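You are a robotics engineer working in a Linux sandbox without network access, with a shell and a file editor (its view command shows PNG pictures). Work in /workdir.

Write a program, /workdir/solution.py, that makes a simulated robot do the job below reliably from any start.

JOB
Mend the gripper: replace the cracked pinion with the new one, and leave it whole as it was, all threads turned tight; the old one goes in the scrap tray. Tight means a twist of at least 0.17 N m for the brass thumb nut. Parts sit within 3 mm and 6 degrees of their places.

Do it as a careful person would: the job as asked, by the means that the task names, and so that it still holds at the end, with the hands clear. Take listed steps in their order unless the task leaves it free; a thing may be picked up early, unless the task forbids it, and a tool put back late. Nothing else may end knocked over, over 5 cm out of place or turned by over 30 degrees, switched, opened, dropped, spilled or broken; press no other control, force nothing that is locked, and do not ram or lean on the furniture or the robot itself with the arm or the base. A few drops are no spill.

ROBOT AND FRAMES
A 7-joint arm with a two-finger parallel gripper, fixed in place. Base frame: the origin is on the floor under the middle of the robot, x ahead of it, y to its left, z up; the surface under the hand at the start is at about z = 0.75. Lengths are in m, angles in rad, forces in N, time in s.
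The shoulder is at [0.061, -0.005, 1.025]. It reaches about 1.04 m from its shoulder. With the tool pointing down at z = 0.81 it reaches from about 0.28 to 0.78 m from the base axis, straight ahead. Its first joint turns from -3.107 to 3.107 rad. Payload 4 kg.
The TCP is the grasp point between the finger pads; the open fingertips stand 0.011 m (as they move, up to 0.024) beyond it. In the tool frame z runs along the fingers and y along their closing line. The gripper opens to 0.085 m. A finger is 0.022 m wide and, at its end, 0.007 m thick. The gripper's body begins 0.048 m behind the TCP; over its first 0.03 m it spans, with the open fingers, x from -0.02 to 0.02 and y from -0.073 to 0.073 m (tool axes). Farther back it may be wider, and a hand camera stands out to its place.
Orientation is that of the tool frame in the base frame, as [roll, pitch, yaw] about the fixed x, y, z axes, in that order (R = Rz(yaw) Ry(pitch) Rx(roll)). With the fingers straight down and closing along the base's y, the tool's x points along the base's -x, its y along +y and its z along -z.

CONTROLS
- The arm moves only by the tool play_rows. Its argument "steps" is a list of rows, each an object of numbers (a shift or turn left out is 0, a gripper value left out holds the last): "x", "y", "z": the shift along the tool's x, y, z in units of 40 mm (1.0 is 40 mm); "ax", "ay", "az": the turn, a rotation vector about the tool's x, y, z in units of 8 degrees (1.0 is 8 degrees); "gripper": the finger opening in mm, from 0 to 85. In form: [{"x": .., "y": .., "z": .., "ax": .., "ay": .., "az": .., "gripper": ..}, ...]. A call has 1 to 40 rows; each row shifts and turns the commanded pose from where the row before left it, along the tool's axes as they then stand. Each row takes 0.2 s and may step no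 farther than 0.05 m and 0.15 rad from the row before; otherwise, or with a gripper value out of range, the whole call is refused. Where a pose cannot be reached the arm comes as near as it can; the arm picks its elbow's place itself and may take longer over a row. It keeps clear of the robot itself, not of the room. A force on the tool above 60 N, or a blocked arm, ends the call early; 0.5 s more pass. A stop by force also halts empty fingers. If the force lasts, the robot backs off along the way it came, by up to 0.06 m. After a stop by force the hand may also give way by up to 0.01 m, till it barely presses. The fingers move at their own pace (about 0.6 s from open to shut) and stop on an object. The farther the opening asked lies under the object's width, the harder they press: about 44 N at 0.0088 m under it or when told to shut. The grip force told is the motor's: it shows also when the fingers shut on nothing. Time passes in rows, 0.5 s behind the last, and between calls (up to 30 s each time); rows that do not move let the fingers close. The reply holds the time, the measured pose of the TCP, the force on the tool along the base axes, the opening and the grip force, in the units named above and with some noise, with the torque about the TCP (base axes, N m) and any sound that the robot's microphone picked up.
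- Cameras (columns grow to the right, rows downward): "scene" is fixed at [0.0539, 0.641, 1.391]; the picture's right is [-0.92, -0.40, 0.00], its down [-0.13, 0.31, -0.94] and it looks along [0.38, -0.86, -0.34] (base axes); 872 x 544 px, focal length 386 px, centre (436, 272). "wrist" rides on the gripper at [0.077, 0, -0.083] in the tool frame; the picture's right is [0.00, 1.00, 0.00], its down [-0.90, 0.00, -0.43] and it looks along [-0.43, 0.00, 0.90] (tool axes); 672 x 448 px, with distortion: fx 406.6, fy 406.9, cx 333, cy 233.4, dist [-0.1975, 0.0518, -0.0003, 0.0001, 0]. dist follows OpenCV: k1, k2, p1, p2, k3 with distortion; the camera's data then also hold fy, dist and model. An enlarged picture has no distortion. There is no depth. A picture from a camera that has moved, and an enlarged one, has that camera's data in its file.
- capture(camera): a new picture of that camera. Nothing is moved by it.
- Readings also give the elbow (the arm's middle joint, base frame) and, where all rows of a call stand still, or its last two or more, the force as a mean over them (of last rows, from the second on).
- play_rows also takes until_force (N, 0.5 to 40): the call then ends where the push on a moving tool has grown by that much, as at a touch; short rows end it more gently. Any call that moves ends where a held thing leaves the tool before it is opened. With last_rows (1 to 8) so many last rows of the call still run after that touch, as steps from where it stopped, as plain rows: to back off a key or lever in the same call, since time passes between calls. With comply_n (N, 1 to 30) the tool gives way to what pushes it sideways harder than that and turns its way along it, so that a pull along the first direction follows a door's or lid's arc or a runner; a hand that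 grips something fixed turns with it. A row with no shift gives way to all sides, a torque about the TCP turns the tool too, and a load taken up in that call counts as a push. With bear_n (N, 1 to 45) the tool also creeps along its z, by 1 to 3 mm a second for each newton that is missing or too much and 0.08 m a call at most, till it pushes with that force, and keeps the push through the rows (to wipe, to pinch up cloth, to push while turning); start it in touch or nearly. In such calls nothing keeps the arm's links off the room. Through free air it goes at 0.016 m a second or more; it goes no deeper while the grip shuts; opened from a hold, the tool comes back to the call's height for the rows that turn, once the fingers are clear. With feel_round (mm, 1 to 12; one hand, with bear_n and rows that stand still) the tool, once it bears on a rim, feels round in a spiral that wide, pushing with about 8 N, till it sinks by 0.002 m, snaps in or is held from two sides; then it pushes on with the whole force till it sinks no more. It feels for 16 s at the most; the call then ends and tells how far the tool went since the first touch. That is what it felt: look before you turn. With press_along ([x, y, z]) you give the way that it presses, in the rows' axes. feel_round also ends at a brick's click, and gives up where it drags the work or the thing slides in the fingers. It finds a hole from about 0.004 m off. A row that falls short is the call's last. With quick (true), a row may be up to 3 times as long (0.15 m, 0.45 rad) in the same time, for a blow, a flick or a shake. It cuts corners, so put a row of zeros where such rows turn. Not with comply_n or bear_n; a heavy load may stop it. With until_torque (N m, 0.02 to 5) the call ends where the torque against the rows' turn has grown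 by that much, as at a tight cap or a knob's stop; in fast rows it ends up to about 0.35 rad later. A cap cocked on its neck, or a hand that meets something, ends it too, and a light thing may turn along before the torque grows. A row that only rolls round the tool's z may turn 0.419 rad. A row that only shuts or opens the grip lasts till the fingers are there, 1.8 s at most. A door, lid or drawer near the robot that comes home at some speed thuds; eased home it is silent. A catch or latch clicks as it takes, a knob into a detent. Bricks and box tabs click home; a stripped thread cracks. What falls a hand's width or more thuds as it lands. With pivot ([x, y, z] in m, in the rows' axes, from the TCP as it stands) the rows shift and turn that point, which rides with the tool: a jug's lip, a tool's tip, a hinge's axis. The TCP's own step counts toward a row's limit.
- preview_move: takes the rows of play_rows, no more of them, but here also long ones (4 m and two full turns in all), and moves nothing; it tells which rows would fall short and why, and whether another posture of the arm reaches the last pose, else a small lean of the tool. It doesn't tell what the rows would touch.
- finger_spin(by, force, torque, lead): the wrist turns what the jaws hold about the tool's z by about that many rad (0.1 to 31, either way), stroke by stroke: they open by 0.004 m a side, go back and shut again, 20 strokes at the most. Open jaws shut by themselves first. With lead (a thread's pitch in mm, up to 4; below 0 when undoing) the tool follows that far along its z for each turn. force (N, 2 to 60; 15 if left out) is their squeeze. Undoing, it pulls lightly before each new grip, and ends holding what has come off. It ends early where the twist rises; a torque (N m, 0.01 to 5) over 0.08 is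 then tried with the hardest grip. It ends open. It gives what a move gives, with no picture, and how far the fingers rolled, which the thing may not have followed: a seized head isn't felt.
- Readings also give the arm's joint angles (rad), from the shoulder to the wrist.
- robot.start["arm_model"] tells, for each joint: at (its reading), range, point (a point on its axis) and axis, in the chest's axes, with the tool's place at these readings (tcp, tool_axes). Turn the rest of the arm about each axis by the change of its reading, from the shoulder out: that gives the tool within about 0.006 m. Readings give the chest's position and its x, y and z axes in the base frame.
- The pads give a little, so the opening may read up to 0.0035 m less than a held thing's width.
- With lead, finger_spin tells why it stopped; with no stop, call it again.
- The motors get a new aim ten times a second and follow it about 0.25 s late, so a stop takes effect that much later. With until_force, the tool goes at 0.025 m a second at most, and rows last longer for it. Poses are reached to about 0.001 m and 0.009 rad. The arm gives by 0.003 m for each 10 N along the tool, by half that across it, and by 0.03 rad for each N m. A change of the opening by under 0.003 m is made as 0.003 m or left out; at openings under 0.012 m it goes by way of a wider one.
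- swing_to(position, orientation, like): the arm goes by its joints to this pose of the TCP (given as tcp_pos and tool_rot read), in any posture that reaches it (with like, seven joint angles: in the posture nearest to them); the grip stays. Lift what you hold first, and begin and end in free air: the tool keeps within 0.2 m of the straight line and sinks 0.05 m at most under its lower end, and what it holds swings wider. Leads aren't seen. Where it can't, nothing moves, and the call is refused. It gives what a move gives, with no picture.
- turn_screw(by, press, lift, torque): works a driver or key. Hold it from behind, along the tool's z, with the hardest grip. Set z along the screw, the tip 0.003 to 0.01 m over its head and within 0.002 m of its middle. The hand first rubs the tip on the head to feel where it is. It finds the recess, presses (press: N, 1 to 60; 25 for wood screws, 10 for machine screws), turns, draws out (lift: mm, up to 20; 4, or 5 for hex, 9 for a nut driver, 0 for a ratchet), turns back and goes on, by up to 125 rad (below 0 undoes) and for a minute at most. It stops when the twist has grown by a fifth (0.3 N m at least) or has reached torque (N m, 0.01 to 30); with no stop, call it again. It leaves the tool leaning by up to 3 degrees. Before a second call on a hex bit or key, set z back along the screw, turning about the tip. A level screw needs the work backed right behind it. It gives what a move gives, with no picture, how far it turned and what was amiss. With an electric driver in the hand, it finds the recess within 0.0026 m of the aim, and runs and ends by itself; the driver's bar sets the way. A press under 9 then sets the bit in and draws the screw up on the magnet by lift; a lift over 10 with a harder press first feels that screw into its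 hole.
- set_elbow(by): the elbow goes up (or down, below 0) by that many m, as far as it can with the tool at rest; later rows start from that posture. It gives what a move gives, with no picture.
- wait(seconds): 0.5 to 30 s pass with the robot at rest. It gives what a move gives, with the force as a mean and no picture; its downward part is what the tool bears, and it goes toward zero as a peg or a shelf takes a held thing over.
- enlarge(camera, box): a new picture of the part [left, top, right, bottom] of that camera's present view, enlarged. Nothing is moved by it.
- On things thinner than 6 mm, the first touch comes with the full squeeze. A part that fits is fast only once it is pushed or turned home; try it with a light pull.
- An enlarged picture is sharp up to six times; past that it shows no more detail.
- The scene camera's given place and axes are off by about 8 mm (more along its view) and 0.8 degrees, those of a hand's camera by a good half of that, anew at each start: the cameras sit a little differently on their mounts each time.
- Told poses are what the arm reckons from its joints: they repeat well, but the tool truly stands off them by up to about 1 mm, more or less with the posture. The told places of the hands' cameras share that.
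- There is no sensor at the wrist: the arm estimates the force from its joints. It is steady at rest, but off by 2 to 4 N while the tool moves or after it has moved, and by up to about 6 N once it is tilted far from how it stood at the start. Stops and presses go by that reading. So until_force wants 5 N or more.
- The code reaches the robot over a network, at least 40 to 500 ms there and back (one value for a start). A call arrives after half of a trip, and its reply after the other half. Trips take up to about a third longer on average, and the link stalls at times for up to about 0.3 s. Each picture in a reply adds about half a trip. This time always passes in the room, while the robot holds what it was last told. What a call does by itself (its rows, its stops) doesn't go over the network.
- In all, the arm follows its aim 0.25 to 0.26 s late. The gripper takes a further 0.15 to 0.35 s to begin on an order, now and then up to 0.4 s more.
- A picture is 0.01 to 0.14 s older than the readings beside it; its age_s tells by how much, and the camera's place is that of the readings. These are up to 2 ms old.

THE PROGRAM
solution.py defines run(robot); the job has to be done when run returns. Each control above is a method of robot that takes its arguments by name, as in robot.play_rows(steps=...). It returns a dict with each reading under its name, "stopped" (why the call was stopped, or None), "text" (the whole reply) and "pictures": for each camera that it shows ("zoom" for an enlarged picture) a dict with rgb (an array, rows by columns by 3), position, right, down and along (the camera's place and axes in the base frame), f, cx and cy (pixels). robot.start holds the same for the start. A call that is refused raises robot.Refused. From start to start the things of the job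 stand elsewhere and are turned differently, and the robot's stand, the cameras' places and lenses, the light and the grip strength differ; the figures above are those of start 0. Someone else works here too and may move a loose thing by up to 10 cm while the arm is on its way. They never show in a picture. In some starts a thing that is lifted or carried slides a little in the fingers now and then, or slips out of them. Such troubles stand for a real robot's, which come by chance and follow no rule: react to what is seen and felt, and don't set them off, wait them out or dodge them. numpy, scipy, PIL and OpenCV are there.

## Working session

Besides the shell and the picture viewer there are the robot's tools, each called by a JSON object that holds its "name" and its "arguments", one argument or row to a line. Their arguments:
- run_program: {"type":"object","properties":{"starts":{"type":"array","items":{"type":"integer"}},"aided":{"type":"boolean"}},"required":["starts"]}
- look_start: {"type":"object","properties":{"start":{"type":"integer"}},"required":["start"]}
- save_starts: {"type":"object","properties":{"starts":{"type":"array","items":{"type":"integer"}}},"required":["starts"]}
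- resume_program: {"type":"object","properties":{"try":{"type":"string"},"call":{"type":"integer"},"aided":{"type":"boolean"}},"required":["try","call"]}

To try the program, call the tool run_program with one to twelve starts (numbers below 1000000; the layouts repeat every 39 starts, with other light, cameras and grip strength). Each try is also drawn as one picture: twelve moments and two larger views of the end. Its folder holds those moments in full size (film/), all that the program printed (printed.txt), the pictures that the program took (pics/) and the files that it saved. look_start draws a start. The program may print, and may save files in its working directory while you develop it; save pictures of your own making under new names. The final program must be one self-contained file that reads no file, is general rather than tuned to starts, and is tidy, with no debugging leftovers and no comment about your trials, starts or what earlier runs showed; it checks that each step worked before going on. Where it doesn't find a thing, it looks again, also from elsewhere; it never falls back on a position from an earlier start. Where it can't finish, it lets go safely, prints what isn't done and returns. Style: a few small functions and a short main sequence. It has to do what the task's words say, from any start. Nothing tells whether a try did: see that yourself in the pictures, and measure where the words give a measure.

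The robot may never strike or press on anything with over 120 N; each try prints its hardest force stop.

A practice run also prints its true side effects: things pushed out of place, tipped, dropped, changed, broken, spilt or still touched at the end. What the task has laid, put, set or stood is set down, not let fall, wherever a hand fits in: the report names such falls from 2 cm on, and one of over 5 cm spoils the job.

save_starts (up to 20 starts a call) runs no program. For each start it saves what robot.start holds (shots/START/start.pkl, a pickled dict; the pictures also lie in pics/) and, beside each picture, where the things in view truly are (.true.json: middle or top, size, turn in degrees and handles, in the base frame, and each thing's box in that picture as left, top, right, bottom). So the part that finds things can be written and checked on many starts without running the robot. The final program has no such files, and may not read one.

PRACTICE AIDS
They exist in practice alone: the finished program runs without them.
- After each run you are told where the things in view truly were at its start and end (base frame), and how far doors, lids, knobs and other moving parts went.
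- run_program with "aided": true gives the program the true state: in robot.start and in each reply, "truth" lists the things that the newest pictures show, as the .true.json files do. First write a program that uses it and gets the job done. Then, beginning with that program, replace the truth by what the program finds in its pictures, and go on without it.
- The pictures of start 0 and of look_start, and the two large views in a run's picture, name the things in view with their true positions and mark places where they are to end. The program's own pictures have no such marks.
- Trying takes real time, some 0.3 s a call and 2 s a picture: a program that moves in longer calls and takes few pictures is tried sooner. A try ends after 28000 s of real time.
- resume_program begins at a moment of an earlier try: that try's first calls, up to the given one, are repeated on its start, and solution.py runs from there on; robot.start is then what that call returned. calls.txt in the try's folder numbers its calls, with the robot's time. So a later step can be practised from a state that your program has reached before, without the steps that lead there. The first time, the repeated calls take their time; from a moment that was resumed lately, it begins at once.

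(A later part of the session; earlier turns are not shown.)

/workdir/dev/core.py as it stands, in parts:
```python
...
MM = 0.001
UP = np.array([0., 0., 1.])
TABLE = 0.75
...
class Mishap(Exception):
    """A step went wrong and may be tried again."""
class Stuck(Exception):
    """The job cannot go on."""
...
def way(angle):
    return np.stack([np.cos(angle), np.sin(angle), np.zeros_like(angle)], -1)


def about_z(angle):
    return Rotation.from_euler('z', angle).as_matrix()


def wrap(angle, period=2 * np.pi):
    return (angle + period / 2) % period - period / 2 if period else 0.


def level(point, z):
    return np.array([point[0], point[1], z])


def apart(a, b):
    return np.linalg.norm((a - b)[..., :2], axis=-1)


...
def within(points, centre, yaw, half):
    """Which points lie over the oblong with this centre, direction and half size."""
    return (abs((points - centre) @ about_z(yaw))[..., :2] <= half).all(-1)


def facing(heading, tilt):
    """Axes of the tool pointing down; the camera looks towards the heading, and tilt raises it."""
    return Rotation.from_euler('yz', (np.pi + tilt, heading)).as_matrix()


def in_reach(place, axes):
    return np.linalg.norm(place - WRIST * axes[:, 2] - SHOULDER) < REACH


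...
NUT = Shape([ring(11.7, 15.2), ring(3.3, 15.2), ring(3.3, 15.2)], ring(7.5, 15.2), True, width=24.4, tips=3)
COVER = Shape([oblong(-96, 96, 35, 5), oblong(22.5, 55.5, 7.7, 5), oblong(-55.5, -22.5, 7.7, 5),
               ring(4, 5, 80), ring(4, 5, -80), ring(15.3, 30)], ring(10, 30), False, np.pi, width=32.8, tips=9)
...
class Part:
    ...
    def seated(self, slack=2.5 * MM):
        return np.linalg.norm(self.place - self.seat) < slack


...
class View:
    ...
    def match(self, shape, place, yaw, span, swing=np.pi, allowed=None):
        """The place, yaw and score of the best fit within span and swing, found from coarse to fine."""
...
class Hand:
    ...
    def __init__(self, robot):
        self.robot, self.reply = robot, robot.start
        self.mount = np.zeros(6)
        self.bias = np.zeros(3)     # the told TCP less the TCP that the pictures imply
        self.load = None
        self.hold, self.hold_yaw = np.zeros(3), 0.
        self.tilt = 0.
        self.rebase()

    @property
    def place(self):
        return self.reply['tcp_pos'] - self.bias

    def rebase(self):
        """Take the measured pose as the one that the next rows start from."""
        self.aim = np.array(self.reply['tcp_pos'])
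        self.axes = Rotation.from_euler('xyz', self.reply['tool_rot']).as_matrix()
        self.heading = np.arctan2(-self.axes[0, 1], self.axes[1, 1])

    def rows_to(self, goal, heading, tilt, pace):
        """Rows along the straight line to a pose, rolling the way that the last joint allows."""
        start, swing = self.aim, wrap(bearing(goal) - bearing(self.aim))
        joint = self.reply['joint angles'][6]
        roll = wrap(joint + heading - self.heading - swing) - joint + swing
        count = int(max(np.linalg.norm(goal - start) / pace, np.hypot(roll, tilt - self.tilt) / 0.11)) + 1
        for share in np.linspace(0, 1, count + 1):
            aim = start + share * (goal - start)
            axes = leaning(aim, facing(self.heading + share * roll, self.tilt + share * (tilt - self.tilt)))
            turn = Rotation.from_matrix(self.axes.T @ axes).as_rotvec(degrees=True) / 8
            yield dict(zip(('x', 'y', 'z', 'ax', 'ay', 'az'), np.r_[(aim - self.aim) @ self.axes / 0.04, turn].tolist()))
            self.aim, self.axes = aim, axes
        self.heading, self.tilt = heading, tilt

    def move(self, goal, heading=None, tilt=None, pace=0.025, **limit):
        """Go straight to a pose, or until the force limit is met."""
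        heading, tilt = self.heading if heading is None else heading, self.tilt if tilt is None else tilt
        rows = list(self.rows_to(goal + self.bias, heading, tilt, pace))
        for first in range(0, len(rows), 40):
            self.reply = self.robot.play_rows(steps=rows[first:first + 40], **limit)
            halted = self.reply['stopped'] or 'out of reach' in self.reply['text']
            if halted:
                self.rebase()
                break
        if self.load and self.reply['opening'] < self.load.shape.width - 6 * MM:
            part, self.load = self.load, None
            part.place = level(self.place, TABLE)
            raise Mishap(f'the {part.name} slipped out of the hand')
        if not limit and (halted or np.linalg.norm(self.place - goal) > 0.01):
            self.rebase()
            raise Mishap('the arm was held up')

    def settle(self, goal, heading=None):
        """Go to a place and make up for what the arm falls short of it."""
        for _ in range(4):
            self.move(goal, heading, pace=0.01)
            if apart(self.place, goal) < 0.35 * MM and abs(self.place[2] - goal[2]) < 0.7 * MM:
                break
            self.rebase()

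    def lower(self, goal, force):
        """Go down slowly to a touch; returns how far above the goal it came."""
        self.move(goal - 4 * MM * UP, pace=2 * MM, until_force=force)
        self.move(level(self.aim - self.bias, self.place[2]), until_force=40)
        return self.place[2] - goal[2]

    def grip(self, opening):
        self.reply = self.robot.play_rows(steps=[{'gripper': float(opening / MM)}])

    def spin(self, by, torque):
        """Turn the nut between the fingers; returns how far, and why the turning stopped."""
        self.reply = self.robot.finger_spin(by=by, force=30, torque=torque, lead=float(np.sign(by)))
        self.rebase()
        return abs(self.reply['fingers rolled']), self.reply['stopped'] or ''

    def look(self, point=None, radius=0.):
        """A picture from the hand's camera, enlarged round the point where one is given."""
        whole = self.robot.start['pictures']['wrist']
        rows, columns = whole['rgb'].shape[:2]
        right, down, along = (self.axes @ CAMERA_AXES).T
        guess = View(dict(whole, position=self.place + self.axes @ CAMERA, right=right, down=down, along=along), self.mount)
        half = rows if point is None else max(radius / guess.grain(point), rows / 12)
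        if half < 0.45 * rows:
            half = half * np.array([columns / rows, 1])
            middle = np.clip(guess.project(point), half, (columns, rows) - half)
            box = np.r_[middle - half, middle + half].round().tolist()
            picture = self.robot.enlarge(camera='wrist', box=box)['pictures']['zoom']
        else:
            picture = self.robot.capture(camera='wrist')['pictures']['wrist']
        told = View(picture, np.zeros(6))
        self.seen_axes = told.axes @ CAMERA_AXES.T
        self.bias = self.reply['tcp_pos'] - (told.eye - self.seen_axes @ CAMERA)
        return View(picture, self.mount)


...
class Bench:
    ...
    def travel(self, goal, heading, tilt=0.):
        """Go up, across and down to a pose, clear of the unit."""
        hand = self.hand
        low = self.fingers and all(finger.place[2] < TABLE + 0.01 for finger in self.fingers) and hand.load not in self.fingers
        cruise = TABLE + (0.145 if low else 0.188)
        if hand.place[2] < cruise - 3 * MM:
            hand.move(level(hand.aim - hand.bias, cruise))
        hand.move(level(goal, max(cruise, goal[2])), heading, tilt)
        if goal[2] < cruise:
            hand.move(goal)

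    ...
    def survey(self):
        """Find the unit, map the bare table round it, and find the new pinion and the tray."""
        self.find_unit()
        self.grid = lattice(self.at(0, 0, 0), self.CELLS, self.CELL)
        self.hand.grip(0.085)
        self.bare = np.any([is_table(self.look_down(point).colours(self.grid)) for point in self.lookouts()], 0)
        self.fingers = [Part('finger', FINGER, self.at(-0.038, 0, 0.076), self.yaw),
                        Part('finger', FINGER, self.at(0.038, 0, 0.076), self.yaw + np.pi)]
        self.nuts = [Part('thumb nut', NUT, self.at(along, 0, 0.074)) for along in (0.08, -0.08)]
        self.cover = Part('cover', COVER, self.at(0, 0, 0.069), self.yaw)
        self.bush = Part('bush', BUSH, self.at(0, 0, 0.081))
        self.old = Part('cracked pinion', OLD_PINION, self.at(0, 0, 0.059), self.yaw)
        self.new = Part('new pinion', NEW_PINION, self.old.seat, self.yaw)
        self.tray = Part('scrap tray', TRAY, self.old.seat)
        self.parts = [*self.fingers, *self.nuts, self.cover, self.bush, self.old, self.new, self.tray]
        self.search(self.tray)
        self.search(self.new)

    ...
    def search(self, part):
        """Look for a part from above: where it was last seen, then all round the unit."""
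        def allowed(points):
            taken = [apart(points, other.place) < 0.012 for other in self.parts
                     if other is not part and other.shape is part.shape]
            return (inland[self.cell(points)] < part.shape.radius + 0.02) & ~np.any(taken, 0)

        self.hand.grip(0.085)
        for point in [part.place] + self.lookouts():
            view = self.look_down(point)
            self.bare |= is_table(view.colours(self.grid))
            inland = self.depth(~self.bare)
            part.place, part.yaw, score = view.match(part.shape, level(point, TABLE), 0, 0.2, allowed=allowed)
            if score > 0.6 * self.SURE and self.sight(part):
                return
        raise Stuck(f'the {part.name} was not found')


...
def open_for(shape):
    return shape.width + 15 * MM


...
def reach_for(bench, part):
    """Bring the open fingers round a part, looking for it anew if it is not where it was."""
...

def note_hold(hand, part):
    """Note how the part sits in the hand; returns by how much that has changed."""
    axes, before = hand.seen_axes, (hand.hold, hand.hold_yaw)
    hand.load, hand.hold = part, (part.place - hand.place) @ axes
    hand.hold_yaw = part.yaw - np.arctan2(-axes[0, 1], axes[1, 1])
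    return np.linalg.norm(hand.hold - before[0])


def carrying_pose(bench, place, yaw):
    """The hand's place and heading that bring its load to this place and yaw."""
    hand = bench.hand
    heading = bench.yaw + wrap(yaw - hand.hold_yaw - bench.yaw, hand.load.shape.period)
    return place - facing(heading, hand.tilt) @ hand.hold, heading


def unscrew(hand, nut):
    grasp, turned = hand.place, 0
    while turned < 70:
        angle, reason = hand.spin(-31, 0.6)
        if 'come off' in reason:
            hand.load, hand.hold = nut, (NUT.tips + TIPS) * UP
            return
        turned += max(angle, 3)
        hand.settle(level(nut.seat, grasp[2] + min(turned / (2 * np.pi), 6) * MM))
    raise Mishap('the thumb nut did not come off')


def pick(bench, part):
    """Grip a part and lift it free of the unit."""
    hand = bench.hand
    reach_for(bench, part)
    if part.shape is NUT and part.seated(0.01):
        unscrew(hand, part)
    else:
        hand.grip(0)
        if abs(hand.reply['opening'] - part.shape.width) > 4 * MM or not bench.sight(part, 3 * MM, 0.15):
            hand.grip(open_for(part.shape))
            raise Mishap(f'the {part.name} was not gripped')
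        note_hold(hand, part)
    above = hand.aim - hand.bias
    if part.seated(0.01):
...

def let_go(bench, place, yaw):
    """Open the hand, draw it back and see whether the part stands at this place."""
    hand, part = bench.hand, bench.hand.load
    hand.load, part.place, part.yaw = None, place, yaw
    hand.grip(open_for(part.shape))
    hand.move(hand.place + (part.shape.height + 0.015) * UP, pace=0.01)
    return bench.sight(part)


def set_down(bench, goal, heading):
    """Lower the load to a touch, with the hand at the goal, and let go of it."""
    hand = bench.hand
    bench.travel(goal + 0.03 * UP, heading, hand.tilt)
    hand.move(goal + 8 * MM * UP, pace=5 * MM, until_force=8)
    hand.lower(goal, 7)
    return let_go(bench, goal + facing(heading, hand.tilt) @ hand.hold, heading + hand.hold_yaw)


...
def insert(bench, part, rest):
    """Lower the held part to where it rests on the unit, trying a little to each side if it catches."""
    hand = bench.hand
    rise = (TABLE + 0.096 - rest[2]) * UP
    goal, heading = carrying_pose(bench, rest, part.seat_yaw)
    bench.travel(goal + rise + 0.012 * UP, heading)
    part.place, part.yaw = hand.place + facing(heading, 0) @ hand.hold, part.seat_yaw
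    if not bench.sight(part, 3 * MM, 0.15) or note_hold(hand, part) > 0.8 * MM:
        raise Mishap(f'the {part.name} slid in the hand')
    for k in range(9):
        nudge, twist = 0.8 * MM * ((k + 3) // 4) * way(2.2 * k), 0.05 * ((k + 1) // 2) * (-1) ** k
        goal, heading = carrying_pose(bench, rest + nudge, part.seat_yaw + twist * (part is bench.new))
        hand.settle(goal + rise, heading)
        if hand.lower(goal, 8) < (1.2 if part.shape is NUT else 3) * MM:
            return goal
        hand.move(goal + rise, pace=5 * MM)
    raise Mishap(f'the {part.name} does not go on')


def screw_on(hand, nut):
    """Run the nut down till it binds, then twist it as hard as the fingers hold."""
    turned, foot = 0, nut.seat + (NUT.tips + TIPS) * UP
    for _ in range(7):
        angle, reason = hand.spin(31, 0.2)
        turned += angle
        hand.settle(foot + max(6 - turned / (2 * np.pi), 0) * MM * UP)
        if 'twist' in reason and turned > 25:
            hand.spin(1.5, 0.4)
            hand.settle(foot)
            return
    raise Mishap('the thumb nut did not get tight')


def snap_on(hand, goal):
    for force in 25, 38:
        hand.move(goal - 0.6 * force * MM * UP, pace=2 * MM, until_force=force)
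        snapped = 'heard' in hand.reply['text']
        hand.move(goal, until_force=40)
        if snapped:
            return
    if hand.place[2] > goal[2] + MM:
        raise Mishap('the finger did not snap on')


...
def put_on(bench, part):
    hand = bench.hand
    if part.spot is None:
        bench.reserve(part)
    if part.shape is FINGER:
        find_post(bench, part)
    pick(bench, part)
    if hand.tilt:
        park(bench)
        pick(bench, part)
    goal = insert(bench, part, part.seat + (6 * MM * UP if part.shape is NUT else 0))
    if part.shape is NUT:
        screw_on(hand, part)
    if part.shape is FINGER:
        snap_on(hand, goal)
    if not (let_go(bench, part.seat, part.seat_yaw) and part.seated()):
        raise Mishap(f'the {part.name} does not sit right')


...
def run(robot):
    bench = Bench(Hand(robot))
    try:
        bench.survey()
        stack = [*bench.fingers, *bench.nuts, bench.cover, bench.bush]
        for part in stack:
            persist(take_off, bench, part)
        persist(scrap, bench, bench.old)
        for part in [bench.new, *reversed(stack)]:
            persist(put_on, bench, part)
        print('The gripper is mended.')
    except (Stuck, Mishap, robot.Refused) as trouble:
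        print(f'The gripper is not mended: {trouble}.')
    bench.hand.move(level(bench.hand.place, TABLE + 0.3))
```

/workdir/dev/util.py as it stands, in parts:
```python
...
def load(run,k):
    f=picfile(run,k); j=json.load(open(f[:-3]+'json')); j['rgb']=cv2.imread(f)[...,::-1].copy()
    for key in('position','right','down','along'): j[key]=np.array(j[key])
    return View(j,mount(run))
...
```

```bash
cd /workdir && grep -h "^pull 311" runs/015_start32/log.txt | cut -c100-500; grep -h "stopped in" runs/0{07,08,09,10}_start0/*.txt | sed 's/.*stopped in row [0-9]*//' | sort | uniq -c | sort -rn | head -5 | cut -c1-400
python3 - <<'E'
import re
s=open('dev/core.py').read()
def rep(a,b,n=1):
    global s
    assert s.count(a)>=1,a
    s=s.replace(a,b,n)
def between(a,b,new):
    global s
    i=s.index(a); j=s.index(b,i)
    s=s[:i]+new+s[j:]
rep('''        self.tilt = 0.
        self.rebase()
''','''        self.aim, self.axes, self.tilt = np.zeros(3), np.eye(3), 0.
        self.rebase()
''')
between('    def rebase(self):','    def rows_to','''    def rebase(self, share=1.):
        """Draw the pose that the next rows start from towards the measured one."""
        lag = Rotation.from_euler('xyz', self.reply['tool_rot']) * Rotation.from_matrix(self.axes.T)
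        self.aim = self.aim + share * (self.reply['tcp_pos'] - self.aim)
        self.axes = Rotation.from_rotvec(share ** 2 * lag.as_rotvec()).as_matrix() @ self.axes
        if share == 1:
            self.heading = heading_of(self.axes)

''')
rep('''def in_reach(place''','''def heading_of(axes):
    return np.arctan2(-axes[0, 1], axes[1, 1])


def in_reach(place''')
between('    def move(self, goal','    def grip(self','''    def move(self, goal, heading=None, tilt=None, pace=0.025, **limit):
        """Go straight to a pose; returns whether the force limit was met on the way."""
        heading, tilt = self.heading if heading is None else heading, self.tilt if tilt is None else tilt
        rows = list(self.rows_to(goal + self.bias, heading, tilt, pace))
        for first in range(0, len(rows), 40):
            self.reply = self.robot.play_rows(steps=rows[first:first + 40], **limit)
            halted = bool(self.reply['stopped']) or 'out of reach' in self.reply['text']
            if halted:
                self.aim[2] = self.reply['tcp_pos'][2]
                break
        astray = not limit and (halted or np.linalg.norm(self.place - goal) > 0.01)
        self.rebase(1 if astray else 0.5)
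        if self.load and self.reply['opening'] < self.load.shape.width - 6 * MM:
            part, self.load = self.load, None
            part.place = level(self.place, TABLE)
            raise Mishap(f'the {part.name} slipped out of the hand')
        if astray:
            raise Mishap('the arm was held up')
        return halted

    def settle(self, goal, heading=None):
        """Go to a place and make up for what the arm falls short of it."""
        for _ in range(4):
            self.move(goal, heading, pace=0.01)
            if apart(self.place, goal) < 0.45 * MM and abs(self.place[2] - goal[2]) < 0.8 * MM:
                break

    def lower(self, goal, force):
        """Go down slowly to a touch; returns how far above the goal it came."""
        self.move(goal - 8 * MM * UP, pace=2.5 * MM, until_force=force)
        return self.place[2] - goal[2]

''')
between('    def spin(self','    def look(self','''    def twirl(self, strokes, sense):
        """Turn a nut down (sense 1) or up (-1) by half turns, following its thread; ends open."""
        roll = [{'az': sense * 180 / 64, 'z': sense * 0.5 / 320}] * 8
        back = [{'az': -sense * 180 / 64}] * 8
        for _ in range(strokes):
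            self.reply = self.robot.play_rows(steps=[{'gripper': 0}, *roll, {'gripper': 33}, *back])
            self.aim = self.aim - sense * 0.5 * MM * UP
            if self.reply['stopped']:
                self.rebase()
                raise Mishap('the hand was held up at the thumb nut')

    def spin(self, by, torque):
        """Turn the nut between the fingers down; returns whether it has taken this twist."""
        self.reply = self.robot.finger_spin(by=by, force=30, torque=torque, lead=1)
        self.rebase()
        return 'twist' in (self.reply['stopped'] or '')

    def raise_elbow(self):
        """The elbow sinks to one side as the hand moves about."""
        if abs(self.reply['joint angles'][2]) > 0.7:
            self.reply = self.robot.set_elbow(by=0.3)

''')
rep('''        hand.move(level(goal, max(cruise, goal[2])), heading, tilt)
''','''        hand.move(level(goal, max(cruise, goal[2])), heading, tilt)
        hand.raise_elbow()
''')
rep("view.match(part.shape, level(point, TABLE), 0, 0.2, allowed=allowed)","view.match(part.shape, level(point, TABLE), yaw, 0.2, allowed=allowed)")
rep('''        self.hand.grip(0.085)
        for point in [part.place]''','''        self.hand.grip(0.085)
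        yaw = part.yaw
        for point in [part.place]''')
between('def note_hold','def let_go','''def note_hold(hand, part):
    """Note how the part sits in the hand: centred between the pads, and where it was seen along them."""
    hand.load, hand.hold = part, (part.place - hand.place) @ hand.axes * (1, 0, 1)
    hand.hold_yaw = part.yaw - hand.heading


def carrying_pose(bench, place, yaw):
    """The hand's place and heading that bring its load to this place and yaw."""
    hand, period = bench.hand, bench.hand.load.shape.period
    heading = bench.yaw + wrap(yaw - hand.hold_yaw - bench.yaw, period if period < np.pi else 2 * np.pi)
    if hand.load.shape is NUT:
        heading = bench.yaw + np.pi
    return place - facing(heading, hand.tilt) @ hand.hold, heading


def unscrew(hand):
    """Turn the nut up its stud till a light pull lifts it."""
    hand.twirl(12, -1)
    for _ in range(6):
        hand.twirl(1, -1)
        hand.grip(0)
        if not hand.move(hand.aim - hand.bias + 6 * MM * UP, pace=2 * MM, until_force=10):
            return
    raise Stuck('the thumb nut does not come off')


def pick(bench, part):
    """Grip a part and lift it free of the unit."""
    hand = bench.hand
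    reach_for(bench, part)
    hand.grip(0)
    if abs(hand.reply['opening'] - part.shape.width) > 4 * MM:
        hand.grip(open_for(part.shape))
        raise Mishap(f'the {part.name} was not gripped')
    note_hold(hand, part)
    peek(bench)
    if part.shape is NUT and part.seated(0.01):
        unscrew(hand)
    above = hand.aim - hand.bias
    if part.seated(0.01):
        hand.move(above + max(TABLE + 0.098 - part.seat[2], 0.015) * UP, pace=4 * MM)
    elif within(part.place, bench.centre, bench.yaw, COVER.half + part.shape.half[1] + 6 * MM):
        offset = (part.place - bench.centre) @ about_z(bench.yaw)
        away = about_z(bench.yaw) @ np.r_[np.sign(offset[:2]) * (abs(offset[:2]) > COVER.half), 0]
        hand.move(above + 3 * MM * UP)
        hand.move(above + 3 * MM * UP + 0.015 * away, pace=4 * MM, until_force=8)


def peek(bench):
    hand, shape = bench.hand, bench.hand.load.shape
    view = hand.look(hand.place + hand.axes @ hand.hold + 0.7 * shape.height * UP, max(shape.radius, 0.5 * shape.height) + 0.01)
    return view.match(shape, hand.place + hand.seen_axes @ hand.hold, heading_of(hand.seen_axes) + hand.hold_yaw, 4 * MM, 0.15)


''')
between('    part.place, part.yaw = hand.place + facing(heading, 0)','    for k in range(9)','''    peek(bench)
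''')
rep('''    hand.move(goal + 8 * MM * UP, pace=5 * MM, until_force=8)
    hand.lower(goal, 7)
''','''    peek(bench)
    if not hand.move(goal + 6 * MM * UP, pace=5 * MM, until_force=8):
        hand.lower(goal, 7)
''')
between('def screw_on','def snap_on','''def screw_on(hand, goal):
    """Run the nut down till it binds, then twist it as hard as the fingers hold."""
    nut, hand.load, heading = hand.load, None, hand.heading
    hand.twirl(11, 1)
    if not any(hand.spin(12, 0.2) for _ in range(5)):
        raise Stuck('the thumb nut does not get tight')
    hand.spin(1.5, 0.4)
    hand.move(goal - 6 * MM * UP, heading)
    hand.load = nut


''')
rep("screw_on(hand, part)","screw_on(hand, goal)")
rep('''    bench.hand.move(level(bench.hand.place, TABLE + 0.3))''','''    bench.hand.move(level(bench.hand.place, TABLE + 0.3), until_force=20)''')
open('dev/core.py','w').write(s)
E
sed -i "s/l\[:170\]/l[:330]/" dev/tail.py; cat dev/core.py dev/tail.py > solution.py; python3 -c "import solution"
```

```text
36 44.1 q7 1.319 ["stopped in row 5: the force on the tool changed by as much as was asked; the commanded pose now lies on the row's line, as far along as the tool got"]
     14 : the force on the tool changed by as much as was asked; the commanded pose now lies on the row's line, as far along as the tool got"]
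```

{"name": "run_program", "arguments": {
  "starts": [0,1,2,6,9,10,15,16,22,32,36,37],
  "aided": true
}}

```text
start 0: the program ran to its end; ended at 1012 s after 438 calls; force stops 0; side effects: none; picture: runs/016_start0/film.png
truly, at the start (base frame, m): new pinion middle [0.466, -0.409, 0.761], turned 53.0 degrees; gripper cover middle [0.541, -0.315, 0.834], turned -135.0 degrees; gripper finger middle [0.515, -0.341, 0.861], turned -135.0 degrees; brass thumb nut middle [0.598, -0.258, 0.832], turned -135.0 degrees; gripper finger middle [0.567, -0.289, 0.861], turned 45.0 degrees; brass thumb nut middle [0.484, -0.371, 0.832], turned -135.0 degrees; scrap tray top [0.312, -0.483, 0.754], turned -141.0 degrees
truly, at the end (base frame, m): jaw rack middle [0.529, -0.314, 0.823], turned -135.0 degrees; gripper cover middle [0.542, -0.314, 0.834], turned -135.0 degrees; gripper finger middle [0.515, -0.341, 0.861], turned -135.0 degrees; brass thumb nut middle [0.598, -0.258, 0.832], turned 15.0 degrees; gripper finger middle [0.567, -0.289, 0.861], turned 45.0 degrees; brass thumb nut middle [0.484, -0.371, 0.832], turned 11.0 degrees; cracked pinion middle [0.315, -0.483, 0.765], turned -135.0 degrees; scrap tray top [0.312, -0.483, 0.754], turned -141.0 degrees; leaflet middle [0.76, -0.434, 0.883], turned -156.0 degrees; scrap tray middle [0.312, -0.483, 0.763], turned -141.0 degrees
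The gripper is mended.

start 1: the program ran to its end; ended at 1063 s after 490 calls; force stops 0; side effects: none; picture: runs/016_start1/film.png
truly, at the start (base frame, m): jaw rack middle [0.528, -0.314, 0.823], turned -135.0 degrees; new pinion middle [0.577, -0.148, 0.761], turned -68.0 degrees; gripper cover middle [0.541, -0.315, 0.834], turned -135.0 degrees; gripper finger middle [0.515, -0.341, 0.861], turned -135.0 degrees; brass thumb nut middle [0.597, -0.258, 0.832], turned -135.0 degrees; gripper finger middle [0.567, -0.289, 0.861], turned 45.0 degrees; brass thumb nut middle [0.484, -0.371, 0.832], turned -135.0 degrees; scrap tray top [0.313, -0.55, 0.754], turned 124.0 degrees; scrap tray middle [0.313, -0.55, 0.763], turned 124.0 degrees
truly, at the end (base frame, m): jaw rack middle [0.528, -0.314, 0.823], turned -135.0 degrees; gripper cover middle [0.542, -0.315, 0.834], turned -135.0 degrees; gripper finger middle [0.515, -0.341, 0.861], turned -136.0 degrees; brass thumb nut middle [0.597, -0.258, 0.832], turned 127.0 degrees; gripper finger middle [0.568, -0.288, 0.861], turned 45.0 degrees; brass thumb nut middle [0.484, -0.371, 0.832], turned 22.0 degrees; cracked pinion middle [0.314, -0.551, 0.765], turned -119.0 degrees; scrap tray top [0.313, -0.55, 0.754], turned 124.0 degrees; leaflet middle [0.692, -0.442, 0.883], turned -135.0 degrees; scrap tray middle [0.313, -0.55, 0.763], turned 124.0 degrees
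Trying again: the thumb nut slipped out of the hand.
The gripper is mended.

start 2: the program ran to its end; ended at 1026 s after 458 calls; force stops 0; side effects: none; picture: runs/016_start2/film.png
truly, at the start (base frame, m): jaw rack middle [0.528, -0.314, 0.823], turned -135.0 degrees; new pinion middle [0.352, -0.444, 0.761], turned -84.0 degrees; gripper cover middle [0.541, -0.315, 0.834], turned -135.0 degrees; gripper finger middle [0.515, -0.341, 0.861], turned -135.0 degrees; brass thumb nut middle [0.597, -0.258, 0.832], turned -135.0 degrees; gripper finger middle [0.567, -0.289, 0.861], turned 45.0 degrees; brass thumb nut middle [0.484, -0.371, 0.832], turned -135.0 degrees; scrap tray top [0.333, -0.583, 0.754], turned -158.0 degrees; scrap tray middle [0.333, -0.583, 0.763], turned -158.0 degrees
truly, at the end (base frame, m): jaw rack middle [0.528, -0.315, 0.823], turned -135.0 degrees; gripper cover middle [0.542, -0.314, 0.834], turned -135.0 degrees; gripper finger middle [0.514, -0.341, 0.861], turned -135.0 degrees; brass thumb nut middle [0.597, -0.258, 0.832], turned 14.0 degrees; gripper finger middle [0.568, -0.288, 0.861], turned 45.0 degrees; brass thumb nut middle [0.484, -0.371, 0.832], turned 8.0 degrees; cracked pinion middle [0.334, -0.585, 0.765], turned -135.0 degrees; scrap tray top [0.333, -0.583, 0.754], turned -158.0 degrees; leaflet middle [0.789, -0.505, 0.883], turned -137.0 degrees; scrap tray middle [0.333, -0.583, 0.763], turned -158.0 degrees
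The gripper is mended.

start 6: the program ran to its end; ended at 1034 s after 449 calls; force stops 0; side effects: none; picture: runs/016_start6/film.png
truly, at the start (base frame, m): new pinion middle [0.545, -0.485, 0.761], turned 58.0 degrees; gripper cover middle [0.506, -0.35, 0.834], turned -135.0 degrees; gripper finger middle [0.479, -0.376, 0.861], turned -135.0 degrees; brass thumb nut middle [0.562, -0.293, 0.832], turned -135.0 degrees; gripper finger middle [0.532, -0.324, 0.861], turned 45.0 degrees; brass thumb nut middle [0.449, -0.407, 0.832], turned -135.0 degrees; scrap tray top [0.254, -0.488, 0.754], turned -124.0 degrees; scrap tray middle [0.254, -0.488, 0.763], turned -124.0 degrees
truly, at the end (base frame, m): jaw rack middle [0.493, -0.35, 0.823], turned -135.0 degrees; gripper cover middle [0.506, -0.35, 0.834], turned -136.0 degrees; gripper finger middle [0.48, -0.376, 0.861], turned -135.0 degrees; brass thumb nut middle [0.562, -0.293, 0.832], turned 26.0 degrees; gripper finger middle [0.532, -0.324, 0.861], turned 45.0 degrees; brass thumb nut middle [0.449, -0.407, 0.832], turned 11.0 degrees; cracked pinion middle [0.255, -0.489, 0.765], turned -135.0 degrees; scrap tray top [0.254, -0.488, 0.754], turned -124.0 degrees; leaflet middle [0.664, -0.616, 0.883], turned -132.0 degrees; scrap tray middle [0.254, -0.488, 0.763], turned -124.0 degrees
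The gripper is mended.

start 9: the program ran to its end; ended at 297 s after 118 calls; force stops 0; side effects: none; picture: runs/016_start9/film.png
truly, at the start (base frame, m): new pinion middle [0.618, -0.456, 0.761], turned -135.0 degrees; gripper cover middle [0.647, -0.35, 0.834], turned -135.0 degrees; gripper finger middle [0.621, -0.376, 0.861], turned -135.0 degrees; brass thumb nut middle [0.704, -0.293, 0.832], turned -135.0 degrees; gripper finger middle [0.673, -0.324, 0.861], turned 45.0 degrees; brass thumb nut middle [0.59, -0.407, 0.832], turned -135.0 degrees; scrap tray top [0.464, -0.471, 0.754], turned 19.0 degrees
truly, at the end (base frame, m): jaw rack middle [0.635, -0.35, 0.823], turned -135.0 degrees; jaw rack middle [0.659, -0.351, 0.823], turned 45.0 degrees; new pinion middle [0.618, -0.456, 0.761], turned -135.0 degrees; gripper cover middle [0.647, -0.35, 0.834], turned -135.0 degrees; gripper finger middle [0.508, -0.32, 0.785], turned -135.0 degrees; brass thumb nut middle [0.704, -0.293, 0.838], turned 48.0 degrees; gripper finger middle [0.617, -0.211, 0.785], turned 45.0 degrees; brass thumb nut middle [0.59, -0.407, 0.832], turned -135.0 degrees; scrap tray top [0.464, -0.471, 0.754], turned 19.0 degrees
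Trying again: the thumb nut slipped out of the hand.
The gripper is not mended: the hand cannot get at the thumb nut.

start 10: the program ran to its end; ended at 1101 s after 481 calls; force stops 0; side effects: none; picture: runs/016_start10/film.png
truly, at the start (base frame, m): new pinion middle [0.651, -0.436, 0.761], turned 164.0 degrees; gripper cover middle [0.576, -0.35, 0.834], turned -135.0 degrees; gripper finger middle [0.55, -0.376, 0.861], turned -135.0 degrees; brass thumb nut middle [0.633, -0.293, 0.832], turned -135.0 degrees; gripper finger middle [0.602, -0.324, 0.861], turned 45.0 degrees; brass thumb nut middle [0.52, -0.407, 0.832], turned -135.0 degrees; scrap tray top [0.454, -0.412, 0.754], turned 142.0 degrees; scrap tray middle [0.454, -0.412, 0.763], turned 142.0 degrees
truly, at the end (base frame, m): jaw rack middle [0.564, -0.35, 0.823], turned -135.0 degrees; gripper cover middle [0.577, -0.349, 0.834], turned -135.0 degrees; gripper finger middle [0.55, -0.376, 0.861], turned -135.0 degrees; brass thumb nut middle [0.633, -0.293, 0.832], turned -33.0 degrees; gripper finger middle [0.603, -0.324, 0.861], turned 45.0 degrees; brass thumb nut middle [0.52, -0.407, 0.832], turned 7.0 degrees; cracked pinion middle [0.454, -0.413, 0.765], turned -135.0 degrees; scrap tray top [0.454, -0.412, 0.754], turned 142.0 degrees; scrap tray middle [0.454, -0.412, 0.763], turned 142.0 degrees; leaflet middle [0.759, -0.557, 0.883], turned -139.0 degrees
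Trying again: the thumb nut slipped out of the hand.
The gripper is mended.

start 15: the program ran to its end; ended at 570 s after 268 calls; force stops 0; side effects: none; picture: runs/016_start15/film.png
truly, at the start (base frame, m): new pinion middle [0.74, 0.101, 0.761], turned 5.0 degrees; gripper cover middle [0.705, 0.21, 0.834], turned -90.0 degrees; gripper finger middle [0.705, 0.173, 0.861], turned -90.0 degrees; brass thumb nut middle [0.705, 0.29, 0.832], turned -90.0 degrees; gripper finger middle [0.705, 0.247, 0.861], turned 90.0 degrees; brass thumb nut middle [0.705, 0.13, 0.832], turned -90.0 degrees; scrap tray top [0.745, -0.161, 0.754], turned -95.0 degrees
truly, at the end (base frame, m): jaw rack middle [0.696, 0.202, 0.823], turned -90.0 degrees; jaw rack middle [0.714, 0.219, 0.823], turned 90.0 degrees; new pinion middle [0.74, 0.101, 0.761], turned 5.0 degrees; brass bush middle [0.705, 0.01, 0.756], turned -90.0 degrees; gripper cover middle [0.515, -0.019, 0.765], turned -90.0 degrees; gripper finger middle [0.585, 0.171, 0.785], turned -90.0 degrees; brass thumb nut middle [0.625, 0.36, 0.757], turned -87.0 degrees; gripper finger middle [0.585, 0.26, 0.785], turned 90.0 degrees; brass thumb nut middle [0.625, 0.06, 0.757], turned -90.0 degrees; cracked pinion middle [0.746, -0.16, 0.765], turned -90.0 degrees; scrap tray top [0.745, -0.161, 0.754], turned -95.0 degrees
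The gripper is not mended: the hand cannot get at the new pinion.

start 16: the program ran to its end; ended at 1080 s after 480 calls; force stops 0; side effects: none; picture: runs/016_start16/film.png
truly, at the start (base frame, m): new pinion middle [0.775, -0.186, 0.761], turned 108.0 degrees; gripper cover middle [0.647, -0.279, 0.834], turned -135.0 degrees; gripper finger middle [0.621, -0.306, 0.861], turned -135.0 degrees; brass thumb nut middle [0.704, -0.223, 0.832], turned -135.0 degrees; gripper finger middle [0.673, -0.253, 0.861], turned 45.0 degrees; brass thumb nut middle [0.59, -0.336, 0.832], turned -135.0 degrees; scrap tray top [0.547, -0.433, 0.754], turned 31.0 degrees
truly, at the end (base frame, m): jaw rack middle [0.635, -0.279, 0.823], turned -135.0 degrees; gripper cover middle [0.647, -0.279, 0.834], turned -135.0 degrees; gripper finger middle [0.621, -0.306, 0.861], turned -136.0 degrees; brass thumb nut middle [0.704, -0.223, 0.832], turned 13.0 degrees; gripper finger middle [0.673, -0.253, 0.861], turned 45.0 degrees; brass thumb nut middle [0.59, -0.336, 0.832], turned 17.0 degrees; cracked pinion middle [0.548, -0.433, 0.765], turned -135.0 degrees; scrap tray top [0.547, -0.433, 0.754], turned 31.0 degrees; scrap tray middle [0.547, -0.433, 0.763], turned 31.0 degrees; leaflet middle [0.775, -0.538, 0.883], turned -135.0 degrees
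The gripper is mended.

start 22: the program ran to its end; ended at 423 s after 168 calls; force stops 0; side effects: none; picture: runs/016_start22/film.png
truly, at the start (base frame, m): new pinion middle [0.523, -0.414, 0.761], turned 133.0 degrees; gripper cover middle [0.612, -0.315, 0.834], turned -135.0 degrees; gripper finger middle [0.585, -0.341, 0.861], turned -135.0 degrees; brass thumb nut middle [0.668, -0.258, 0.832], turned -135.0 degrees; gripper finger middle [0.638, -0.289, 0.861], turned 45.0 degrees; brass thumb nut middle [0.555, -0.371, 0.832], turned -135.0 degrees; scrap tray top [0.396, -0.556, 0.754], turned 35.0 degrees
truly, at the end (base frame, m): jaw rack middle [0.599, -0.315, 0.823], turned -135.0 degrees; jaw rack middle [0.624, -0.314, 0.823], turned 45.0 degrees; new pinion middle [0.477, -0.457, 0.761], turned -110.0 degrees; gripper cover middle [0.612, -0.315, 0.834], turned -135.0 degrees; gripper finger middle [0.473, -0.285, 0.785], turned -135.0 degrees; brass thumb nut middle [0.672, -0.134, 0.757], turned -138.0 degrees; gripper finger middle [0.581, -0.175, 0.785], turned 45.0 degrees; brass thumb nut middle [0.523, -0.408, 0.757], turned 60.0 degrees; scrap tray top [0.396, -0.556, 0.754], turned 35.0 degrees; scrap tray middle [0.396, -0.556, 0.763], turned 35.0 degrees
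Trying again: the thumb nut slipped out of the hand.
The gripper is not mended: the hand cannot get at the thumb nut.

start 32: the program ran to its end; ended at 1191 s after 512 calls; force stops 0; side effects: none; picture: runs/016_start32/film.png
truly, at the start (base frame, m): new pinion middle [0.659, -0.111, 0.761], turned -15.0 degrees; gripper cover middle [0.705, 0.11, 0.834], turned -90.0 degrees; gripper finger middle [0.705, 0.073, 0.861], turned -90.0 degrees; brass thumb nut middle [0.705, 0.19, 0.832], turned -90.0 degrees; gripper finger middle [0.705, 0.147, 0.861], turned 90.0 degrees; brass thumb nut middle [0.705, 0.03, 0.832], turned -90.0 degrees; scrap tray top [0.717, -0.011, 0.754], turned -156.0 degrees; scrap tray middle [0.717, -0.011, 0.763], turned -156.0 degrees
truly, at the end (base frame, m): jaw rack middle [0.696, 0.1, 0.823], turned -90.0 degrees; gripper cover middle [0.705, 0.11, 0.834], turned -91.0 degrees; gripper finger middle [0.705, 0.071, 0.861], turned -90.0 degrees; brass thumb nut middle [0.705, 0.19, 0.832], turned 54.0 degrees; gripper finger middle [0.705, 0.147, 0.861], turned 90.0 degrees; brass thumb nut middle [0.705, 0.03, 0.832], turned 41.0 degrees; cracked pinion middle [0.718, -0.011, 0.765], turned -90.0 degrees; scrap tray top [0.717, -0.011, 0.754], turned -156.0 degrees; scrap tray middle [0.717, -0.011, 0.763], turned -156.0 degrees; leaflet middle [0.959, 0.157, 0.883], turned -101.0 degrees
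Trying again: the finger does not go on.
The gripper is mended.

start 36: the program ran to its end; ended at 557 s after 247 calls; force stops 0; side effects: none; picture: runs/016_start36/film.png
truly, at the start (base frame, m): new pinion middle [0.136, -0.424, 0.761], turned -97.0 degrees; gripper cover middle [0.26, -0.555, 0.834], turned -180.0 degrees; gripper finger middle [0.223, -0.555, 0.861], turned -180.0 degrees; brass thumb nut middle [0.34, -0.555, 0.832], turned -180.0 degrees; gripper finger middle [0.297, -0.555, 0.861], turned 0.0 degrees; brass thumb nut middle [0.18, -0.555, 0.832], turned -180.0 degrees; scrap tray top [0.088, -0.578, 0.754], turned -33.0 degrees; scrap tray middle [0.088, -0.578, 0.763], turned -33.0 degrees
truly, at the end (base frame, m): jaw rack middle [0.252, -0.546, 0.823], turned 180.0 degrees; jaw rack middle [0.268, -0.564, 0.823], turned 0.0 degrees; new pinion middle [0.136, -0.424, 0.761], turned -97.0 degrees; brass bush middle [0.46, -0.545, 0.756], turned -180.0 degrees; gripper cover middle [0.26, -0.325, 0.765], turned 180.0 degrees; gripper finger middle [0.23, -0.435, 0.785], turned -180.0 degrees; brass thumb nut middle [0.411, -0.474, 0.757], turned -179.0 degrees; gripper finger middle [0.319, -0.435, 0.785], turned 0.0 degrees; brass thumb nut middle [0.05, -0.445, 0.757], turned -174.0 degrees; cracked pinion middle [0.26, -0.555, 0.82], turned 180.0 degrees; scrap tray top [0.088, -0.578, 0.754], turned -33.0 degrees
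The gripper is not mended: the cracked pinion was not found.

start 37: the program ran to its end; ended at 1201 s after 453 calls; force stops 0; side effects: none; picture: runs/016_start37/film.png
truly, at the start (base frame, m): new pinion middle [0.749, -0.262, 0.761], turned 74.0 degrees; gripper cover middle [0.647, -0.35, 0.834], turned -135.0 degrees; gripper finger middle [0.621, -0.376, 0.861], turned -135.0 degrees; brass thumb nut middle [0.704, -0.294, 0.832], turned -135.0 degrees; gripper finger middle [0.673, -0.324, 0.861], turned 45.0 degrees; brass thumb nut middle [0.59, -0.407, 0.832], turned -135.0 degrees; scrap tray top [0.571, -0.485, 0.754], turned 35.0 degrees; scrap tray middle [0.571, -0.485, 0.763], turned 35.0 degrees
truly, at the end (base frame, m): jaw rack middle [0.634, -0.35, 0.823], turned -135.0 degrees; gripper cover middle [0.647, -0.35, 0.834], turned -136.0 degrees; gripper finger middle [0.621, -0.377, 0.861], turned -135.0 degrees; brass thumb nut middle [0.704, -0.294, 0.832], turned 6.0 degrees; gripper finger middle [0.674, -0.323, 0.861], turned 45.0 degrees; brass thumb nut middle [0.59, -0.407, 0.832], turned 8.0 degrees; cracked pinion middle [0.572, -0.486, 0.765], turned -135.0 degrees; scrap tray top [0.571, -0.485, 0.754], turned 35.0 degrees; scrap tray middle [0.571, -0.485, 0.763], turned 35.0 degrees; leaflet middle [0.812, -0.612, 0.883], turned -137.0 degrees
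The gripper is mended.
```

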